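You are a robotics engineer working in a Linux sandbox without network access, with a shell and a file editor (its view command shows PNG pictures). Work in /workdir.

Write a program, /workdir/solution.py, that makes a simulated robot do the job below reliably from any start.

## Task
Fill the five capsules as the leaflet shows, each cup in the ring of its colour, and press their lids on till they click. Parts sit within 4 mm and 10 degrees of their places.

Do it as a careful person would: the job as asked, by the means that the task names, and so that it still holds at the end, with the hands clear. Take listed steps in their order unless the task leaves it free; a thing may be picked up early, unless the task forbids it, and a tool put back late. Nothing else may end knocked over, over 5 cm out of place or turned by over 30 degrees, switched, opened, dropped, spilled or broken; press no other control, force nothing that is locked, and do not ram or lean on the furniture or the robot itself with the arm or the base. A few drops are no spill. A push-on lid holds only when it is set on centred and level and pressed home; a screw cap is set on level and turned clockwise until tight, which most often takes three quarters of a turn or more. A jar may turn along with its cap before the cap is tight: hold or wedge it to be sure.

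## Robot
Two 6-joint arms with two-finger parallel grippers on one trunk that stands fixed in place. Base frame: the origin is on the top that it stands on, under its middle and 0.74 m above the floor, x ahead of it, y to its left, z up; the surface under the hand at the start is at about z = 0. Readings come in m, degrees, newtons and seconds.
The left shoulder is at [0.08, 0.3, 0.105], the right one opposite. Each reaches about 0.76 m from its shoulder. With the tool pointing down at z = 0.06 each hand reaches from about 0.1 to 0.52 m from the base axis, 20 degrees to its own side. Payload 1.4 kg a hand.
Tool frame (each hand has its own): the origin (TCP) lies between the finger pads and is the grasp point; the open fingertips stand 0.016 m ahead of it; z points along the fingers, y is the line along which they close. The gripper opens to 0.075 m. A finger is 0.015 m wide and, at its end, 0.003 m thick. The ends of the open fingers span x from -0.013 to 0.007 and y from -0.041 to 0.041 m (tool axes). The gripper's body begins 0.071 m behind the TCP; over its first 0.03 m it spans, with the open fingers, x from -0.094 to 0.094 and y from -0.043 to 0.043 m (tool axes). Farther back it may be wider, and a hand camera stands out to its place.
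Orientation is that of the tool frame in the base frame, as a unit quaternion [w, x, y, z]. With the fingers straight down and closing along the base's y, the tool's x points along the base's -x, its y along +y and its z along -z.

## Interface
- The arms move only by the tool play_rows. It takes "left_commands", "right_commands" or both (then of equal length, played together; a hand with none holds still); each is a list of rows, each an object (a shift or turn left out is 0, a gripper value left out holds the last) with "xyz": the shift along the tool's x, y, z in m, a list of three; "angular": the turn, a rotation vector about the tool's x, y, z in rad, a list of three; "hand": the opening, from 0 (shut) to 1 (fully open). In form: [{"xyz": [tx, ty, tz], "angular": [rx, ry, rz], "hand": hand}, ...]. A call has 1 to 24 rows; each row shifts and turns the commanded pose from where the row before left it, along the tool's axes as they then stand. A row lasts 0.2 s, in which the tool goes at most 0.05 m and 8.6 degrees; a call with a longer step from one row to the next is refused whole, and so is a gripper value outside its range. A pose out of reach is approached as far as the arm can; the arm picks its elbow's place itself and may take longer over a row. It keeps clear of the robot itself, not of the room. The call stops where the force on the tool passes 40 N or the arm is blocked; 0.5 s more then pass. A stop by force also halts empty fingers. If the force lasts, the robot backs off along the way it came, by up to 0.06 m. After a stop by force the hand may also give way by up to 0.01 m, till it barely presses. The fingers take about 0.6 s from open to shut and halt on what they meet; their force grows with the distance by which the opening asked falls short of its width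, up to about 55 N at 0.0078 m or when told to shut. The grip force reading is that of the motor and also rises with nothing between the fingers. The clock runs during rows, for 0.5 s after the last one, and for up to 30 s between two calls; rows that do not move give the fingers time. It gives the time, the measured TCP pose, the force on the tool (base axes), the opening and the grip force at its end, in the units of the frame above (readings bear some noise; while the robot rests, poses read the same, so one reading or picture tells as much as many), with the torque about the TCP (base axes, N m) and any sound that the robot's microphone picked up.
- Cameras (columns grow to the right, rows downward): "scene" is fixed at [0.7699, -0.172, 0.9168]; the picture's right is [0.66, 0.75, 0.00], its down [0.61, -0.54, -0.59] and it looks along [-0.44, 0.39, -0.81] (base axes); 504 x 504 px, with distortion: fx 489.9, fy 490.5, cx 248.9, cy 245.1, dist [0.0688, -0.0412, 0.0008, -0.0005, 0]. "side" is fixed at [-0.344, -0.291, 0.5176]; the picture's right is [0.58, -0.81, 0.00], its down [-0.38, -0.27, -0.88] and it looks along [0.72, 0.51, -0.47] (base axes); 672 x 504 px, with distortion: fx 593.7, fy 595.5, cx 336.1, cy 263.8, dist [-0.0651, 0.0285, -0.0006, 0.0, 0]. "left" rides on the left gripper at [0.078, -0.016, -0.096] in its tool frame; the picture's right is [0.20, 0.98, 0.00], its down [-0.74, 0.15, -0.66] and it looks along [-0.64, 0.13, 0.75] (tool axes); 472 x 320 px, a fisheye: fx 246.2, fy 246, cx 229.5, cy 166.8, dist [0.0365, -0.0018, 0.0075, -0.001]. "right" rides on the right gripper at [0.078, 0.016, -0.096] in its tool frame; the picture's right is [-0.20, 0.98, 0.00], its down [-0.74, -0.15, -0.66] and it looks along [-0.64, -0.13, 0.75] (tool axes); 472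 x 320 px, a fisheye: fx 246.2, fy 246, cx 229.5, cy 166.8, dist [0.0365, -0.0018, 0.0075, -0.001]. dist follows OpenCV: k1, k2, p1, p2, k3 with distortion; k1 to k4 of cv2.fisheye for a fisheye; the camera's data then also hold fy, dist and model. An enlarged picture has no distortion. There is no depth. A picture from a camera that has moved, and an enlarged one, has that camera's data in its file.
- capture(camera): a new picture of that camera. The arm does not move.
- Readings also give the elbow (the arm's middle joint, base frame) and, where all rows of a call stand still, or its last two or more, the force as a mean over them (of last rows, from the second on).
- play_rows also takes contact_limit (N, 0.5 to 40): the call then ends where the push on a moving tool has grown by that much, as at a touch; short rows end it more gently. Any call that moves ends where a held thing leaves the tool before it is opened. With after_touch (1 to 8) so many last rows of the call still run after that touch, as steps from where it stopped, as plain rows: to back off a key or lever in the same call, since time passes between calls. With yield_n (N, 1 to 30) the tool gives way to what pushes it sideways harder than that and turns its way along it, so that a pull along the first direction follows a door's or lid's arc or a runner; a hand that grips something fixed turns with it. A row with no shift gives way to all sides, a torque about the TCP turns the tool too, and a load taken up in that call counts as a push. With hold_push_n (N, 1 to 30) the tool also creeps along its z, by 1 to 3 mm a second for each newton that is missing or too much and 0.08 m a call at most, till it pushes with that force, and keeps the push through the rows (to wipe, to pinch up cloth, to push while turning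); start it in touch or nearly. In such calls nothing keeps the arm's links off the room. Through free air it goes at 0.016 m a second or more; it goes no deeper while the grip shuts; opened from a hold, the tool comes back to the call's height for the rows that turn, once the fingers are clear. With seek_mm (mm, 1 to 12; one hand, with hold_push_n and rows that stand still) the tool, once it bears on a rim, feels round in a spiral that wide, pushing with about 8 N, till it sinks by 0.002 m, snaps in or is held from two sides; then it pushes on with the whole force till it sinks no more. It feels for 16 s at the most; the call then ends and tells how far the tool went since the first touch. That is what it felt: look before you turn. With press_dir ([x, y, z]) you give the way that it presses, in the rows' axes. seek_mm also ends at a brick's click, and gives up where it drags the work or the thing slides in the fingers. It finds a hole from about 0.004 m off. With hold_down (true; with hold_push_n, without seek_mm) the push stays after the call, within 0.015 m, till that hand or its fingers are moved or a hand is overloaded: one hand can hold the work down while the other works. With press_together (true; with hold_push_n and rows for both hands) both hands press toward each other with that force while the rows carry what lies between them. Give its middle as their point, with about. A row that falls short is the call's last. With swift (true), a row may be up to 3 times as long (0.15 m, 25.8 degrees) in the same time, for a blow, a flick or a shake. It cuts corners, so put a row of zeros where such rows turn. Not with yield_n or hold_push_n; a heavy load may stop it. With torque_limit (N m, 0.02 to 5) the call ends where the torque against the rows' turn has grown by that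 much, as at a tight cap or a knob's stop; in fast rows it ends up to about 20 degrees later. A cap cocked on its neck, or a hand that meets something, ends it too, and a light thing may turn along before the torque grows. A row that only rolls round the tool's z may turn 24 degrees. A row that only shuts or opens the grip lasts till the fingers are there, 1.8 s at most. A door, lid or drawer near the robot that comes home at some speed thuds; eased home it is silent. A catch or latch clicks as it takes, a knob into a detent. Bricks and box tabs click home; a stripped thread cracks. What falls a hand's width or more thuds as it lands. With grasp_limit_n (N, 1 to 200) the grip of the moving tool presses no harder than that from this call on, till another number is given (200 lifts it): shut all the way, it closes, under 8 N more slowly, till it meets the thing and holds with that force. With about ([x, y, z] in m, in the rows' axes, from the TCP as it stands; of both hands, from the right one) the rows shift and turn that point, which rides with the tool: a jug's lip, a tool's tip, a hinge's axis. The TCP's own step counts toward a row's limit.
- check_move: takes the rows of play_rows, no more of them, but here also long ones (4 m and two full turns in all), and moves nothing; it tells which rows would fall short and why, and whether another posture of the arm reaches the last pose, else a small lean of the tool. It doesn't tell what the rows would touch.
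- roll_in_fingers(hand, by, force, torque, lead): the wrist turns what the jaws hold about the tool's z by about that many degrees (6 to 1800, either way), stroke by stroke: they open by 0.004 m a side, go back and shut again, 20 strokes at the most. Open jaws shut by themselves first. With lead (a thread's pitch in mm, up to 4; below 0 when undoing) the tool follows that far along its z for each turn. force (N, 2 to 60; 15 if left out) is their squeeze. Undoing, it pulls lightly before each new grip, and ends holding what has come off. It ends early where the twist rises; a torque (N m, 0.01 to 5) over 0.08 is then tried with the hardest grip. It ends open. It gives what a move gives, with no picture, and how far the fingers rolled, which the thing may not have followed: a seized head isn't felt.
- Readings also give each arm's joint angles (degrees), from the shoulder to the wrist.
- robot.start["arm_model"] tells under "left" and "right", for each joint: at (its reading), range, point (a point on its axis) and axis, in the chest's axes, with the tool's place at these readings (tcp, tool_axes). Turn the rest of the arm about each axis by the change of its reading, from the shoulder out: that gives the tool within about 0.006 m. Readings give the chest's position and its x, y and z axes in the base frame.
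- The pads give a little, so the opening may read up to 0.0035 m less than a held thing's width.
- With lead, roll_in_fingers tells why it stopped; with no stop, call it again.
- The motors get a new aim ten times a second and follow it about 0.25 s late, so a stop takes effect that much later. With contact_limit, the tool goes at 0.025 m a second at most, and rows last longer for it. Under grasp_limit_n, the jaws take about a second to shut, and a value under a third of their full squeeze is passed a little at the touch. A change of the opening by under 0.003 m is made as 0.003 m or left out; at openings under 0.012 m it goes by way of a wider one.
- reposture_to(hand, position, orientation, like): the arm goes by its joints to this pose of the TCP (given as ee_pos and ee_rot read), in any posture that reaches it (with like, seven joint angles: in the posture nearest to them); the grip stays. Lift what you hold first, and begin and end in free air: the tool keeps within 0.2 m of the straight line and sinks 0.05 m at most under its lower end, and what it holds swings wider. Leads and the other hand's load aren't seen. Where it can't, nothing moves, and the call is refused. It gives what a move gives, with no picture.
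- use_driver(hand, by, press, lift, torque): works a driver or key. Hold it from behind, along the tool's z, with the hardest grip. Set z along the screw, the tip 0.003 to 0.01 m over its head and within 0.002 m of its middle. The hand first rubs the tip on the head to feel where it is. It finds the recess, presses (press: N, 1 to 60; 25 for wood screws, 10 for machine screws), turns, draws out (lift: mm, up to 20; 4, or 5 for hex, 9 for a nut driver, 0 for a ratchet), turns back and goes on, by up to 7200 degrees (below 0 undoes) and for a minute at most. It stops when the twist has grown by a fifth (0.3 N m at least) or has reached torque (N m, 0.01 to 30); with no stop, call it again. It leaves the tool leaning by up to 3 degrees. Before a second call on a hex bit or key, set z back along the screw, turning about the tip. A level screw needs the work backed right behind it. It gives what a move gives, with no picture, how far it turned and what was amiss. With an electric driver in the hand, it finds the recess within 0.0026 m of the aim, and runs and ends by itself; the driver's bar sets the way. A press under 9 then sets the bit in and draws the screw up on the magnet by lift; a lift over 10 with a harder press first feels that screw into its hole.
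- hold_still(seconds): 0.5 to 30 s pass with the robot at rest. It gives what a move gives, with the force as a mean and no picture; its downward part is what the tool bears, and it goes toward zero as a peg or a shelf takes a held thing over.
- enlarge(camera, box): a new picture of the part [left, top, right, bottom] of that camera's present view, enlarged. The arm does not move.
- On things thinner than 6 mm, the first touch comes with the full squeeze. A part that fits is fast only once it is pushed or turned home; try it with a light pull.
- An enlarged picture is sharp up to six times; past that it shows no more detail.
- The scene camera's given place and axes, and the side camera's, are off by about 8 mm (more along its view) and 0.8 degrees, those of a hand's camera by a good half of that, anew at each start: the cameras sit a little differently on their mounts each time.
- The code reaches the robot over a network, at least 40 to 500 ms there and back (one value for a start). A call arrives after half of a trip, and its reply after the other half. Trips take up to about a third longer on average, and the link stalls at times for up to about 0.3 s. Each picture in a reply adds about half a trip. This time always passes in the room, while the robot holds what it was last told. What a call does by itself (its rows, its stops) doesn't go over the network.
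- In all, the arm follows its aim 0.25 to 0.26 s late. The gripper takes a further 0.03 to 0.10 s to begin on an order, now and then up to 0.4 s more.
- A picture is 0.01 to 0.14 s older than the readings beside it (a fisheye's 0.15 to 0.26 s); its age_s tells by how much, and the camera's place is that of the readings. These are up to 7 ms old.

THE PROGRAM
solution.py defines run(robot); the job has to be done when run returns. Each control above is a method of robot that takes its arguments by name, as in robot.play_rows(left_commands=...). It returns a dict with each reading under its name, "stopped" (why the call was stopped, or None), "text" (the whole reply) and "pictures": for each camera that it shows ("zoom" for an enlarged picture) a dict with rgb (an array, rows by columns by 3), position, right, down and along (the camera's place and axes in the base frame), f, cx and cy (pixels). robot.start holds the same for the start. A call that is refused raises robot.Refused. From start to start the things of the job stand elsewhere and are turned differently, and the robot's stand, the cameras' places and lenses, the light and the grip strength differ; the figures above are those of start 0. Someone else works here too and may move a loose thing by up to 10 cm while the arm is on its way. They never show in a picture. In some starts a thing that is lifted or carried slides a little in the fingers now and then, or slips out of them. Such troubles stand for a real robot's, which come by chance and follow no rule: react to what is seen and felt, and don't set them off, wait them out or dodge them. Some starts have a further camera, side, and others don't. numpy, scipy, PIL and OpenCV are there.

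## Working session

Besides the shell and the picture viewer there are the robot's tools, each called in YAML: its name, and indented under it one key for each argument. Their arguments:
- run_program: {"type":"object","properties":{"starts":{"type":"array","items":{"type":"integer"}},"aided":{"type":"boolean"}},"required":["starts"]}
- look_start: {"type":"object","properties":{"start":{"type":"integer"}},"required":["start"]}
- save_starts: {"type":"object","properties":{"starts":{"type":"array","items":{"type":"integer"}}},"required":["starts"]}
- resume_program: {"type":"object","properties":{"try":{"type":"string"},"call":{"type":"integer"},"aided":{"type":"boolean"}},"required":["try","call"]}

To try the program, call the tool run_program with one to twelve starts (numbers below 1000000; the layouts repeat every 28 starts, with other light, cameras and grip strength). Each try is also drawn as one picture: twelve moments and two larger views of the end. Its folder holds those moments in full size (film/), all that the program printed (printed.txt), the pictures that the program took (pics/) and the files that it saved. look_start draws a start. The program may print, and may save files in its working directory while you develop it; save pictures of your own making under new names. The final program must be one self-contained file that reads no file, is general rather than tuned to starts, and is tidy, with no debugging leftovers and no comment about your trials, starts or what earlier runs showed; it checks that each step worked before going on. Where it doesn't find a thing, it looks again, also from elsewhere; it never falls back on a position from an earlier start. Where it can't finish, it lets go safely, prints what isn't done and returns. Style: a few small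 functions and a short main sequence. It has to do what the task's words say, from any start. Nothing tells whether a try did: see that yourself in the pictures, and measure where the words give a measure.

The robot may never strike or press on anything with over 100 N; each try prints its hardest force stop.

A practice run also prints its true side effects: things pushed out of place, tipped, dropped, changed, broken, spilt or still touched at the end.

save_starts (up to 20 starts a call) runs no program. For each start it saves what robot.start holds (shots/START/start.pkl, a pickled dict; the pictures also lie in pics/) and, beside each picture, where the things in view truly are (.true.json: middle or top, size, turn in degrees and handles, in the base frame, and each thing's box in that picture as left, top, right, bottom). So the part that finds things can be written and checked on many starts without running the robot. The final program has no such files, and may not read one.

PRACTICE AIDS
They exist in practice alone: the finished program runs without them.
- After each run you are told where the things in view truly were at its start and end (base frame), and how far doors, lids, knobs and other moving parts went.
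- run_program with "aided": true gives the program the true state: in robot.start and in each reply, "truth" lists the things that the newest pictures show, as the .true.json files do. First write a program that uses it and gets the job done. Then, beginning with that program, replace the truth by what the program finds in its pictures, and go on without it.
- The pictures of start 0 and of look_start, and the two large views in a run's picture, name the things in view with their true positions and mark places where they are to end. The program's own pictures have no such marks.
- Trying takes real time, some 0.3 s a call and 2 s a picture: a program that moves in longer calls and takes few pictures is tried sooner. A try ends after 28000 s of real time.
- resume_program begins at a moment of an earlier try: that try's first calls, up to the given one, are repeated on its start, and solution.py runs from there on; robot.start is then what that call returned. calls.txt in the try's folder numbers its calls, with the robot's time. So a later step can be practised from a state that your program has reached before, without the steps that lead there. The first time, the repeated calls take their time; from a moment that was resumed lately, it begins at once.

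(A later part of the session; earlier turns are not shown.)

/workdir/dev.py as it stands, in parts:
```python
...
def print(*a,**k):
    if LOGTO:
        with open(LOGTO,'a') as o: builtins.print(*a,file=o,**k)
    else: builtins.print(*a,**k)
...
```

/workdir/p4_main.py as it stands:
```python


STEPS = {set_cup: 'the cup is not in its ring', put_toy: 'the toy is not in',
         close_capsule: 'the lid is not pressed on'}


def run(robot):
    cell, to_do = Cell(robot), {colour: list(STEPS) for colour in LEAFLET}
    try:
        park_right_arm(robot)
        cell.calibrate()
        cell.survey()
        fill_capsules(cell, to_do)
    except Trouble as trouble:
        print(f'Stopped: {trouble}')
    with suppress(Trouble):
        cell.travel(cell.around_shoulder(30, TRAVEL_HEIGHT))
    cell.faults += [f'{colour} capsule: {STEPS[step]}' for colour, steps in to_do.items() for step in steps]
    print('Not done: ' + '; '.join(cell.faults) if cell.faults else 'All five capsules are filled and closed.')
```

run_program:
  starts: [54,55,56,57,60,61,62,66]
  aided: true

```text
start 54: the program ran to its end; ended at 668 s after 393 calls; force stops 0; side effects: none; picture: runs/046_start54/film.png
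truly, at the start (base frame, m): capsule holder middle [0.368, 0.141, 0.024], turned -135.0 degrees; green capsule cup middle [0.54, 0.367, 0.021], turned -135.0 degrees; toy duck middle [0.549, 0.269, 0.017], turned -135.0 degrees; pink capsule cup middle [0.637, 0.357, 0.021], turned -135.0 degrees; toy die middle [0.284, 0.004, 0.015], turned -135.0 degrees; blue capsule cup middle [0.583, 0.411, 0.021], turned -135.0 degrees; toy car middle [0.506, 0.226, 0.014], turned -135.0 degrees; red capsule cup middle [0.452, 0.279, 0.021], turned -135.0 degrees; star eraser middle [0.241, -0.041, 0.014], turned -135.0 degrees; yellow capsule cup middle [0.496, 0.323, 0.021], turned -135.0 degrees; bouncy ball middle [0.593, 0.313, 0.017], turned -135.0 degrees; clear capsule lid middle [0.152, -0.128, 0.019], turned -135.0 degrees; clear capsule lid middle [0.23, 0.057, 0.019], turned -135.0 degrees; clear capsule lid middle [0.186, 0.013, 0.019], turned -135.0 degrees; clear capsule lid middle [0.142, -0.03, 0.019], turned -135.0 degrees; clear capsule lid middle [0.098, -0.074, 0.019], turned -135.0 degrees
truly, at the end (base frame, m): capsule holder middle [0.368, 0.141, 0.024], turned -135.0 degrees; green capsule cup middle [0.54, 0.367, 0.021], turned -135.0 degrees; toy duck middle [0.551, 0.27, 0.017], turned -131.0 degrees; pink capsule cup middle [0.637, 0.357, 0.021], turned -135.0 degrees; toy die middle [0.284, 0.004, 0.015], turned -135.0 degrees; blue capsule cup middle [0.583, 0.411, 0.021], turned -135.0 degrees; toy car middle [0.506, 0.226, 0.014], turned -135.0 degrees; red capsule cup middle [0.452, 0.279, 0.021], turned -135.0 degrees; star eraser middle [0.241, -0.041, 0.014], turned -135.0 degrees; yellow capsule cup middle [0.496, 0.323, 0.021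], turned -135.0 degrees; bouncy ball middle [0.593, 0.313, 0.017], turned -135.0 degrees; clear capsule lid middle [0.152, -0.128, 0.019], turned -135.0 degrees; clear capsule lid middle [0.23, 0.057, 0.019], turned -135.0 degrees; clear capsule lid middle [0.186, 0.013, 0.019], turned -135.0 degrees; clear capsule lid middle [0.142, -0.03, 0.019], turned -135.0 degrees; clear capsule lid middle [0.098, -0.074, 0.019], turned -135.0 degrees
{'A': '000000111', 'E': '000000011', 'Ar': '011122223', 'Er': '1111124'}

start 55: the program ran to its end; ended at 670 s after 369 calls; force stops 0; side effects: none; picture: runs/046_start55/film.png
truly, at the start (base frame, m): capsule holder middle [0.368, 0.141, 0.024], turned -135.0 degrees; green capsule cup middle [0.54, 0.367, 0.021], turned -135.0 degrees; toy duck middle [0.549, 0.269, 0.017], turned -135.0 degrees; pink capsule cup middle [0.637, 0.357, 0.021], turned -135.0 degrees; toy die middle [0.284, 0.004, 0.015], turned -135.0 degrees; blue capsule cup middle [0.583, 0.411, 0.021], turned -135.0 degrees; toy car middle [0.506, 0.226, 0.014], turned -135.0 degrees; red capsule cup middle [0.452, 0.279, 0.021], turned -135.0 degrees; star eraser middle [0.241, -0.041, 0.014], turned -135.0 degrees; yellow capsule cup middle [0.496, 0.323, 0.021], turned -135.0 degrees; bouncy ball middle [0.593, 0.313, 0.017], turned -135.0 degrees; clear capsule lid middle [0.152, -0.128, 0.019], turned -135.0 degrees; clear capsule lid middle [0.23, 0.057, 0.019], turned -135.0 degrees; clear capsule lid middle [0.186, 0.013, 0.019], turned -135.0 degrees; clear capsule lid middle [0.142, -0.03, 0.019], turned -135.0 degrees; clear capsule lid middle [0.098, -0.074, 0.019], turned -135.0 degrees
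truly, at the end (base frame, m): capsule holder middle [0.368, 0.141, 0.024], turned -135.0 degrees; green capsule cup middle [0.54, 0.367, 0.021], turned -135.0 degrees; toy duck middle [0.548, 0.268, 0.017], turned -141.0 degrees; pink capsule cup middle [0.637, 0.357, 0.021], turned -135.0 degrees; toy die middle [0.284, 0.004, 0.015], turned -135.0 degrees; blue capsule cup middle [0.583, 0.411, 0.021], turned -135.0 degrees; toy car middle [0.506, 0.226, 0.014], turned -135.0 degrees; red capsule cup middle [0.452, 0.279, 0.021], turned -135.0 degrees; star eraser middle [0.241, -0.041, 0.014], turned -135.0 degrees; yellow capsule cup middle [0.496, 0.323, 0.021], turned -135.0 degrees; bouncy ball middle [0.593, 0.313, 0.017], turned -135.0 degrees; clear capsule lid middle [0.152, -0.128, 0.019], turned -135.0 degrees; clear capsule lid middle [0.23, 0.057, 0.019], turned -135.0 degrees; clear capsule lid middle [0.186, 0.013, 0.019], turned -135.0 degrees; clear capsule lid middle [0.142, -0.03, 0.019], turned -135.0 degrees; clear capsule lid middle [0.098, -0.074, 0.019], turned -135.0 degrees
{'A': '000011111', 'E': '001111111', 'Ar': '001111223', 'Er': '111111223'}

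start 56: the program ran to its end; ended at 230 s after 151 calls; force stops 0; side effects: none; picture: runs/046_start56/film.png
truly, at the start (base frame, m): capsule holder middle [0.368, 0.142, 0.024], turned -135.0 degrees; green capsule cup middle [0.54, 0.367, 0.021], turned -135.0 degrees; toy duck middle [0.55, 0.27, 0.017], turned -135.0 degrees; pink capsule cup middle [0.638, 0.357, 0.021], turned -135.0 degrees; toy die middle [0.284, 0.004, 0.015], turned -135.0 degrees; blue capsule cup middle [0.584, 0.411, 0.021], turned -135.0 degrees; toy car middle [0.506, 0.226, 0.014], turned -135.0 degrees; red capsule cup middle [0.452, 0.28, 0.021], turned -135.0 degrees; star eraser middle [0.241, -0.041, 0.014], turned -135.0 degrees; yellow capsule cup middle [0.496, 0.323, 0.021], turned -135.0 degrees; bouncy ball middle [0.594, 0.313, 0.017], turned -135.0 degrees; clear capsule lid middle [0.152, -0.128, 0.019], turned -135.0 degrees; clear capsule lid middle [0.23, 0.058, 0.019], turned -135.0 degrees; clear capsule lid middle [0.186, 0.014, 0.019], turned -135.0 degrees; clear capsule lid middle [0.142, -0.03, 0.019], turned -135.0 degrees; clear capsule lid middle [0.098, -0.074, 0.019], turned -135.0 degrees
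truly, at the end (base frame, m): capsule holder middle [0.368, 0.142, 0.024], turned -135.0 degrees; green capsule cup middle [0.54, 0.367, 0.021], turned -135.0 degrees; toy duck middle [0.543, 0.271, 0.018], turned -101.0 degrees; pink capsule cup middle [0.638, 0.357, 0.021], turned -135.0 degrees; toy die middle [0.284, 0.004, 0.015], turned -135.0 degrees; blue capsule cup middle [0.584, 0.411, 0.021], turned -135.0 degrees; toy car middle [0.506, 0.226, 0.014], turned -135.0 degrees; red capsule cup middle [0.452, 0.28, 0.021], turned -135.0 degrees; star eraser middle [0.241, -0.041, 0.014], turned -135.0 degrees; yellow capsule cup middle [0.496, 0.323, 0.021], turned -135.0 degrees; bouncy ball middle [0.594, 0.313, 0.017], turned -135.0 degrees; clear capsule lid middle [0.152, -0.128, 0.019], turned -135.0 degrees; clear capsule lid middle [0.23, 0.058, 0.019], turned -135.0 degrees; clear capsule lid middle [0.186, 0.014, 0.019], turned -135.0 degrees; clear capsule lid middle [0.142, -0.03, 0.019], turned -135.0 degrees; clear capsule lid middle [0.098, -0.074, 0.019], turned -135.0 degrees
lost [ 543.  271.   18. -101.   53.]
{'A': '011', 'E': '001', 'Ar': '014', 'Er': '12'}

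start 57: the program ran to its end; ended at 163 s after 94 calls; force stops 0; side effects: none; picture: runs/046_start57/film.png
truly, at the start (base frame, m): capsule holder middle [0.368, 0.141, 0.024], turned -135.0 degrees; green capsule cup middle [0.54, 0.367, 0.021], turned -135.0 degrees; toy duck middle [0.549, 0.269, 0.017], turned -135.0 degrees; pink capsule cup middle [0.637, 0.357, 0.021], turned -135.0 degrees; toy die middle [0.284, 0.004, 0.015], turned -135.0 degrees; blue capsule cup middle [0.583, 0.411, 0.021], turned -135.0 degrees; toy car middle [0.506, 0.226, 0.014], turned -135.0 degrees; red capsule cup middle [0.452, 0.279, 0.021], turned -135.0 degrees; star eraser middle [0.241, -0.041, 0.014], turned -135.0 degrees; yellow capsule cup middle [0.496, 0.323, 0.021], turned -135.0 degrees; bouncy ball middle [0.593, 0.313, 0.017], turned -135.0 degrees; clear capsule lid middle [0.152, -0.128, 0.019], turned -135.0 degrees; clear capsule lid middle [0.23, 0.057, 0.019], turned -135.0 degrees; clear capsule lid middle [0.186, 0.013, 0.019], turned -135.0 degrees; clear capsule lid middle [0.142, -0.03, 0.019], turned -135.0 degrees; clear capsule lid middle [0.098, -0.074, 0.019], turned -135.0 degrees
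truly, at the end (base frame, m): capsule holder middle [0.368, 0.141, 0.024], turned -135.0 degrees; green capsule cup middle [0.54, 0.367, 0.021], turned -135.0 degrees; toy duck middle [0.595, 0.228, 0.012], turned 172.0 degrees; pink capsule cup middle [0.637, 0.357, 0.021], turned -135.0 degrees; toy die middle [0.284, 0.004, 0.015], turned -135.0 degrees; blue capsule cup middle [0.583, 0.411, 0.021], turned -135.0 degrees; toy car middle [0.506, 0.226, 0.014], turned -135.0 degrees; red capsule cup middle [0.452, 0.279, 0.021], turned -135.0 degrees; star eraser middle [0.241, -0.041, 0.014], turned -135.0 degrees; yellow capsule cup middle [0.496, 0.323, 0.021], turned -135.0 degrees; bouncy ball middle [0.593, 0.313, 0.017], turned -135.0 degrees; clear capsule lid middle [0.152, -0.128, 0.019], turned -135.0 degrees; clear capsule lid middle [0.23, 0.057, 0.019], turned -135.0 degrees; clear capsule lid middle [0.186, 0.013, 0.019], turned -135.0 degrees; clear capsule lid middle [0.142, -0.03, 0.019], turned -135.0 degrees; clear capsule lid middle [0.098, -0.074, 0.019], turned -135.0 degrees
lost [595. 228.  12. 172. 161.]
{'A': '1', 'E': '0'}

start 60: the program ran to its end; ended at 716 s after 378 calls; force stops 0; side effects: none; picture: runs/046_start60/film.png
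truly, at the start (base frame, m): capsule holder middle [0.368, 0.141, 0.024], turned -135.0 degrees; green capsule cup middle [0.54, 0.367, 0.021], turned -135.0 degrees; toy duck middle [0.549, 0.269, 0.017], turned -135.0 degrees; pink capsule cup middle [0.637, 0.357, 0.021], turned -135.0 degrees; toy die middle [0.284, 0.004, 0.015], turned -135.0 degrees; blue capsule cup middle [0.583, 0.411, 0.021], turned -135.0 degrees; toy car middle [0.506, 0.226, 0.014], turned -135.0 degrees; red capsule cup middle [0.452, 0.279, 0.021], turned -135.0 degrees; star eraser middle [0.241, -0.041, 0.014], turned -135.0 degrees; yellow capsule cup middle [0.496, 0.323, 0.021], turned -135.0 degrees; bouncy ball middle [0.593, 0.313, 0.017], turned -135.0 degrees; clear capsule lid middle [0.152, -0.128, 0.019], turned -135.0 degrees; clear capsule lid middle [0.23, 0.057, 0.019], turned -135.0 degrees; clear capsule lid middle [0.186, 0.013, 0.019], turned -135.0 degrees; clear capsule lid middle [0.142, -0.03, 0.019], turned -135.0 degrees; clear capsule lid middle [0.098, -0.074, 0.019], turned -135.0 degrees
truly, at the end (base frame, m): capsule holder middle [0.368, 0.141, 0.024], turned -135.0 degrees; green capsule cup middle [0.54, 0.367, 0.021], turned -135.0 degrees; toy duck middle [0.549, 0.27, 0.017], turned -141.0 degrees; pink capsule cup middle [0.637, 0.357, 0.021], turned -135.0 degrees; toy die middle [0.284, 0.004, 0.015], turned -135.0 degrees; blue capsule cup middle [0.583, 0.411, 0.021], turned -135.0 degrees; toy car middle [0.506, 0.226, 0.014], turned -135.0 degrees; red capsule cup middle [0.452, 0.279, 0.021], turned -135.0 degrees; star eraser middle [0.241, -0.041, 0.014], turned -135.0 degrees; yellow capsule cup middle [0.496, 0.323, 0.021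], turned -135.0 degrees; bouncy ball middle [0.593, 0.313, 0.017], turned -135.0 degrees; clear capsule lid middle [0.152, -0.128, 0.019], turned -135.0 degrees; clear capsule lid middle [0.23, 0.057, 0.019], turned -135.0 degrees; clear capsule lid middle [0.186, 0.013, 0.019], turned -135.0 degrees; clear capsule lid middle [0.142, -0.03, 0.019], turned -135.0 degrees; clear capsule lid middle [0.098, -0.074, 0.019], turned -135.0 degrees
{'A': '000000111', 'E': '000001111', 'Ar': '011111112', 'Er': '001111122'}

start 61: the program ran to its end; ended at 598 s after 379 calls; force stops 0; side effects: none; picture: runs/046_start61/film.png
truly, at the start (base frame, m): capsule holder middle [0.368, 0.141, 0.024], turned -135.0 degrees; green capsule cup middle [0.54, 0.367, 0.021], turned -135.0 degrees; toy duck middle [0.549, 0.269, 0.017], turned -135.0 degrees; pink capsule cup middle [0.637, 0.357, 0.021], turned -135.0 degrees; toy die middle [0.284, 0.004, 0.015], turned -135.0 degrees; blue capsule cup middle [0.583, 0.411, 0.021], turned -135.0 degrees; toy car middle [0.506, 0.226, 0.014], turned -135.0 degrees; red capsule cup middle [0.452, 0.279, 0.021], turned -135.0 degrees; star eraser middle [0.241, -0.041, 0.014], turned -135.0 degrees; yellow capsule cup middle [0.496, 0.323, 0.021], turned -135.0 degrees; bouncy ball middle [0.593, 0.313, 0.017], turned -135.0 degrees; clear capsule lid middle [0.152, -0.128, 0.019], turned -135.0 degrees; clear capsule lid middle [0.23, 0.057, 0.019], turned -135.0 degrees; clear capsule lid middle [0.186, 0.013, 0.019], turned -135.0 degrees; clear capsule lid middle [0.142, -0.03, 0.019], turned -135.0 degrees; clear capsule lid middle [0.098, -0.074, 0.019], turned -135.0 degrees
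truly, at the end (base frame, m): capsule holder middle [0.368, 0.141, 0.024], turned -135.0 degrees; green capsule cup middle [0.54, 0.367, 0.021], turned -135.0 degrees; toy duck middle [0.548, 0.269, 0.017], turned -143.0 degrees; pink capsule cup middle [0.637, 0.357, 0.021], turned -135.0 degrees; toy die middle [0.284, 0.004, 0.015], turned -135.0 degrees; blue capsule cup middle [0.583, 0.411, 0.021], turned -135.0 degrees; toy car middle [0.506, 0.226, 0.014], turned -135.0 degrees; red capsule cup middle [0.452, 0.279, 0.021], turned -135.0 degrees; star eraser middle [0.241, -0.041, 0.014], turned -135.0 degrees; yellow capsule cup middle [0.496, 0.323, 0.021], turned -135.0 degrees; bouncy ball middle [0.593, 0.313, 0.017], turned -135.0 degrees; clear capsule lid middle [0.152, -0.128, 0.019], turned -135.0 degrees; clear capsule lid middle [0.23, 0.057, 0.019], turned -135.0 degrees; clear capsule lid middle [0.186, 0.013, 0.019], turned -135.0 degrees; clear capsule lid middle [0.142, -0.03, 0.019], turned -135.0 degrees; clear capsule lid middle [0.098, -0.074, 0.019], turned -135.0 degrees
{'A': '000000001', 'E': '000000011', 'Ar': '001111111', 'Er': '011111123'}

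start 62: the program ran to its end; ended at 575 s after 372 calls; force stops 0; side effects: none; picture: runs/046_start62/film.png
truly, at the start (base frame, m): capsule holder middle [0.368, 0.141, 0.024], turned -135.0 degrees; green capsule cup middle [0.54, 0.367, 0.021], turned -135.0 degrees; toy duck middle [0.549, 0.269, 0.017], turned -135.0 degrees; pink capsule cup middle [0.637, 0.357, 0.021], turned -135.0 degrees; toy die middle [0.284, 0.004, 0.015], turned -135.0 degrees; blue capsule cup middle [0.583, 0.411, 0.021], turned -135.0 degrees; toy car middle [0.506, 0.226, 0.014], turned -135.0 degrees; red capsule cup middle [0.452, 0.279, 0.021], turned -135.0 degrees; star eraser middle [0.241, -0.041, 0.014], turned -135.0 degrees; yellow capsule cup middle [0.496, 0.323, 0.021], turned -135.0 degrees; bouncy ball middle [0.593, 0.313, 0.017], turned -135.0 degrees; clear capsule lid middle [0.152, -0.128, 0.019], turned -135.0 degrees; clear capsule lid middle [0.23, 0.057, 0.019], turned -135.0 degrees; clear capsule lid middle [0.186, 0.013, 0.019], turned -135.0 degrees; clear capsule lid middle [0.142, -0.03, 0.019], turned -135.0 degrees; clear capsule lid middle [0.098, -0.074, 0.019], turned -135.0 degrees
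truly, at the end (base frame, m): capsule holder middle [0.368, 0.141, 0.024], turned -135.0 degrees; green capsule cup middle [0.54, 0.367, 0.021], turned -135.0 degrees; toy duck middle [0.547, 0.269, 0.017], turned -141.0 degrees; pink capsule cup middle [0.637, 0.357, 0.021], turned -135.0 degrees; toy die middle [0.284, 0.004, 0.015], turned -135.0 degrees; blue capsule cup middle [0.583, 0.411, 0.021], turned -135.0 degrees; toy car middle [0.506, 0.226, 0.014], turned -135.0 degrees; red capsule cup middle [0.452, 0.279, 0.021], turned -135.0 degrees; star eraser middle [0.241, -0.041, 0.014], turned -135.0 degrees; yellow capsule cup middle [0.496, 0.323, 0.021], turned -135.0 degrees; bouncy ball middle [0.593, 0.313, 0.017], turned -135.0 degrees; clear capsule lid middle [0.152, -0.128, 0.019], turned -135.0 degrees; clear capsule lid middle [0.23, 0.057, 0.019], turned -135.0 degrees; clear capsule lid middle [0.186, 0.013, 0.019], turned -135.0 degrees; clear capsule lid middle [0.142, -0.03, 0.019], turned -135.0 degrees; clear capsule lid middle [0.098, -0.074, 0.019], turned -135.0 degrees
{'A': '000000111', 'E': '000000111', 'Ar': '111112223', 'Er': '111111222'}

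start 66: the program ran to its end; ended at 609 s after 387 calls; force stops 0; side effects: none; picture: runs/046_start66/film.png
truly, at the start (base frame, m): capsule holder middle [0.368, 0.141, 0.024], turned -135.0 degrees; green capsule cup middle [0.54, 0.367, 0.021], turned -135.0 degrees; toy duck middle [0.549, 0.269, 0.017], turned -135.0 degrees; pink capsule cup middle [0.637, 0.357, 0.021], turned -135.0 degrees; toy die middle [0.284, 0.004, 0.015], turned -135.0 degrees; blue capsule cup middle [0.583, 0.411, 0.021], turned -135.0 degrees; toy car middle [0.506, 0.226, 0.014], turned -135.0 degrees; red capsule cup middle [0.452, 0.279, 0.021], turned -135.0 degrees; star eraser middle [0.241, -0.041, 0.014], turned -135.0 degrees; yellow capsule cup middle [0.496, 0.323, 0.021], turned -135.0 degrees; bouncy ball middle [0.593, 0.313, 0.017], turned -135.0 degrees; clear capsule lid middle [0.152, -0.128, 0.019], turned -135.0 degrees; clear capsule lid middle [0.23, 0.057, 0.019], turned -135.0 degrees; clear capsule lid middle [0.186, 0.013, 0.019], turned -135.0 degrees; clear capsule lid middle [0.142, -0.03, 0.019], turned -135.0 degrees; clear capsule lid middle [0.098, -0.074, 0.019], turned -135.0 degrees
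truly, at the end (base frame, m): capsule holder middle [0.368, 0.141, 0.024], turned -135.0 degrees; green capsule cup middle [0.54, 0.367, 0.021], turned -135.0 degrees; toy duck middle [0.549, 0.268, 0.017], turned -141.0 degrees; pink capsule cup middle [0.637, 0.357, 0.021], turned -135.0 degrees; toy die middle [0.284, 0.004, 0.015], turned -135.0 degrees; blue capsule cup middle [0.583, 0.411, 0.021], turned -135.0 degrees; toy car middle [0.506, 0.226, 0.014], turned -135.0 degrees; red capsule cup middle [0.452, 0.279, 0.021], turned -135.0 degrees; star eraser middle [0.241, -0.041, 0.014], turned -135.0 degrees; yellow capsule cup middle [0.496, 0.323, 0.021], turned -135.0 degrees; bouncy ball middle [0.593, 0.313, 0.017], turned -135.0 degrees; clear capsule lid middle [0.152, -0.128, 0.019], turned -135.0 degrees; clear capsule lid middle [0.23, 0.057, 0.019], turned -135.0 degrees; clear capsule lid middle [0.186, 0.013, 0.019], turned -135.0 degrees; clear capsule lid middle [0.142, -0.03, 0.019], turned -135.0 degrees; clear capsule lid middle [0.098, -0.074, 0.019], turned -135.0 degrees
{'A': '000000011', 'E': '000000011', 'Ar': '111111223', 'Er': '111111122'}
```

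```bash
cd /workdir && cat runs/046_*/log.txt | grep "^DROP" | python -c "
import sys,re,numpy as np
R=[]
for l in sys.stdin:
    w=l.split();v=w[1];i=w.index('d');d=list(map(float,w[i+1:i+4]));t=list(map(float,w[i+5:i+8]));R.append((v,float(w[3]),*d,*t,float(w[i+9])))
for v in('A','E','Ar','Er'):
  for lo,hi in((0,3),(3,6),(6,9),(9,13),(13,90)):
    X=np.array([r[1:] for r in R if r[0]==v and lo<=r[6]<hi])
    if len(X): s=np.sign(X[:,0]+1e-9);print(v,'tilt',lo,hi,'n',len(X),'dx %.1f±%.1f dy*s %.1f±%.1f max %.1f dyaw*s %.1f±%.1f max %.0f'%(X[:,1].mean(),X[:,1].std(),(X[:,2]*s).mean(),(X[:,2]*s).std(),np.hypot(X[:,1],X[:,2]).max(),(X[:,7]*s).mean(),(X[:,7]*s).std(),abs(X[:,7]).max()))
"; grep -h "^DROP\|TROUBLE\|TEXT" runs/046_start56/log.txt runs/046_start57/log.txt | cut -c1-220;  grep -h "TROUBLE\|TEXT" runs/046_start54/log.txt | cut -c1-200
```

```text
A tilt 0 3 n 48 dx 0.0±0.3 dy*s 0.1±0.4 max 1.4 dyaw*s 0.0±0.0 max 0
A tilt 3 6 n 7 dx -0.1±0.6 dy*s -0.3±0.7 max 1.4 dyaw*s -0.1±0.3 max 1
A tilt 6 9 n 2 dx -0.1±0.1 dy*s 0.0±1.4 max 1.4 dyaw*s 0.5±0.5 max 1
A tilt 9 13 n 1 dx 0.0±0.0 dy*s -1.4±0.0 max 1.4 dyaw*s 0.0±0.0 max 0
E tilt 0 3 n 49 dx -0.0±0.3 dy*s 0.0±0.5 max 1.4 dyaw*s 0.0±0.0 max 0
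E tilt 3 6 n 8 dx -0.3±0.6 dy*s -0.4±0.5 max 1.0 dyaw*s 0.0±0.0 max 0
E tilt 9 13 n 1 dx 0.0±0.0 dy*s -1.4±0.0 max 1.4 dyaw*s -1.0±0.0 max 1
Ar tilt 0 3 n 5 dx 0.3±0.3 dy*s -0.3±0.3 max 1.0 dyaw*s 0.0±0.0 max 0
Ar tilt 3 6 n 14 dx -0.1±0.2 dy*s -0.7±0.8 max 1.4 dyaw*s 0.0±0.4 max 1
Ar tilt 6 9 n 10 dx 0.0±0.3 dy*s -0.8±1.0 max 1.4 dyaw*s 0.2±1.0 max 3
Ar tilt 9 13 n 25 dx -0.1±0.5 dy*s -1.7±0.9 max 2.8 dyaw*s -0.0±1.1 max 5
Ar tilt 13 90 n 3 dx 0.2±0.4 dy*s -1.2±2.8 max 3.6 dyaw*s 5.0±5.1 max 12
Er tilt 0 3 n 4 dx -0.2±0.3 dy*s -0.2±0.3 max 1.0 dyaw*s 0.2±0.4 max 1
Er tilt 3 6 n 11 dx -0.4±0.3 dy*s -0.6±0.8 max 1.4 dyaw*s 0.1±0.3 max 1
Er tilt 6 9 n 20 dx 0.1±0.4 dy*s -1.3±0.7 max 2.3 dyaw*s -0.3±0.5 max 1
Er tilt 9 13 n 17 dx -0.0±0.5 dy*s -1.8±0.4 max 2.8 dyaw*s 0.1±0.5 max 1
Er tilt 13 90 n 2 dx -0.8±0.8 dy*s 0.7±3.5 max 4.5 dyaw*s 0.5±0.5 max 1
DROP A roll 0 op 16.9 17.2 17.2 18.3 f5.5 0.0 d 0.0 0.0 -11.0 tilt 0.0 0.0 0.0 dyaw 0.0 mz 11.0
DROP E roll 0 op 17.4 17.6 17.6 20.7 f5.8 0.0 d 0.0 -1.4 -21.0 tilt 11.0 11.0 0.0 dyaw -1.0 mz 0.0
DROP Ar roll 9 op 16.9 17.2 17.2 18.3 f5.9 0.0 d 0.0 0.0 -17.0 tilt 9.0 1.0 0.0 dyaw 0.0 mz 17.0
DROP Er roll 9 op 17.4 17.6 17.6 20.7 f6.4 0.0 d -0.7 -2.1 -16.0 tilt 0.0 8.0 0.0 dyaw -1.0 mz 0.0
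DROP A roll 0 op 16.9 17.4 17.4 21.3 f5.0 0.0 d -0.7 -0.7 -16.0 tilt 3.0 3.0 0.0 dyaw 0.0 mz 16.0
DROP E roll 0 op 16.9 17.4 17.4 20.5 f5.5 0.0 d 0.0 0.0 -17.0 tilt 0.0 1.0 0.0 dyaw 0.0 mz 0.0
DROP Ar roll -9 op 17.4 17.6 17.6 21.6 f5.1 0.0 d -0.0 1.4 -11.0 tilt 0.0 9.0 0.0 dyaw 0.0 mz 11.0
DROP Er roll -9 op 17.4 17.6 18.7 20.7 f5.6 0.0 d -0.0 1.4 -13.0 tilt 1.0 8.0 0.0 dyaw 1.0 mz 0.0
DROP A roll 0 op 16.9 17.4 17.4 20.5 f6.1 0.0 d -0.7 -0.7 -14.0 tilt 1.0 1.0 0.0 dyaw 0.0 mz 14.0
DROP E roll 0 op 17.2 17.4 17.4 20.5 f5.3 0.0 d 0.0 0.0 -12.0 tilt 0.0 0.0 0.0 dyaw 0.0 mz 0.0
DROP Ar roll 9 op 17.8 18.0 18.0 19.1 f5.7 0.0 d 0.8 -3.5 -13.0 tilt 44.0 36.0 53.0 dyaw 12.0 mz 13.0
DROP A roll 0 op 16.9 17.2 17.2 18.2 f6.1 0.0 d 0.7 -0.7 -10.0 tilt 2.0 2.0 0.0 dyaw 0.0 mz 10.0
DROP E roll 0 op 17.0 17.3 18.2 20.3 f5.6 0.1 d 0.0 0.0 -12.0 tilt 2.0 2.0 0.0 dyaw 0.0 mz 0.0
  [92] TEXT ['stopped in row 5 (left hand): the held thing left the tool; the commanded pose is now the measured one']
TROUBLE stopped in row 5 (left hand): the held thing left the tool; the commanded pose is now the measured one
  [216] TEXT ['stopped in row 4 (left hand): the held thing left the tool; the commanded pose is now the measured one']
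TROUBLE stopped in row 4 (left hand): the held thing left the tool; the commanded pose is now the measured one
  [284] TEXT ['stopped in row 2 (left hand): the held thing left the tool; the commanded pose is now the measured one']
TROUBLE stopped in row 2 (left hand): the held thing left the tool; the commanded pose is now the measured one
```

```bash
cd /workdir && ls && cat mk.sh mkfinal.sh && wc -l p1_vision.py p2_arm.py p3_job.py p4_main.py
```

```text
ba.py
cm.py
dbg.py
dev.py
duckviews.pkl
dz.py
dz2.py
ev.py
ev2.py
ev3.py
ev4.py
ev5.py
ev6.py
ev7.py
ev8.py
ev9.py
fingfit.py
fr.py
gr.py
hist.py
lib0.py
main.py
main_job.py
mk.sh
mkfinal.sh
mont.py
mounts.pkl
mz.py
old
p1_vision.py
p2_arm.py
p3_job.py
p4_main.py
pics
poses.pkl
replay.py
res.py
res2.py
res3.py
runs
seq.py
sh2.py
shapefit.py
sheet.py
shots
solution.py
start0
t10.py
t11.py
t12.py
t13.py
t20.py
t21.py
t22.py
t23.py
t24.py
t25.py
t30.py
t31.py
t32.py
t33.py
t34.py
t35.py
t36.py
t37.py
t38.py
t4.py
t40.py
t5.py
t6.py
t7.py
t8.py
t9.py
tx.py
tz.py
v
vis0.py
cat p1_vision.py p2_arm.py p3_job.py p4_main.py dbg.py dev.py main.py > solution.py
cat p1_vision.py p2_arm.py p3_job.py p4_main.py > solution.py
  485 p1_vision.py
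  243 p2_arm.py
  578 p3_job.py
   19 p4_main.py
 1325 total
```

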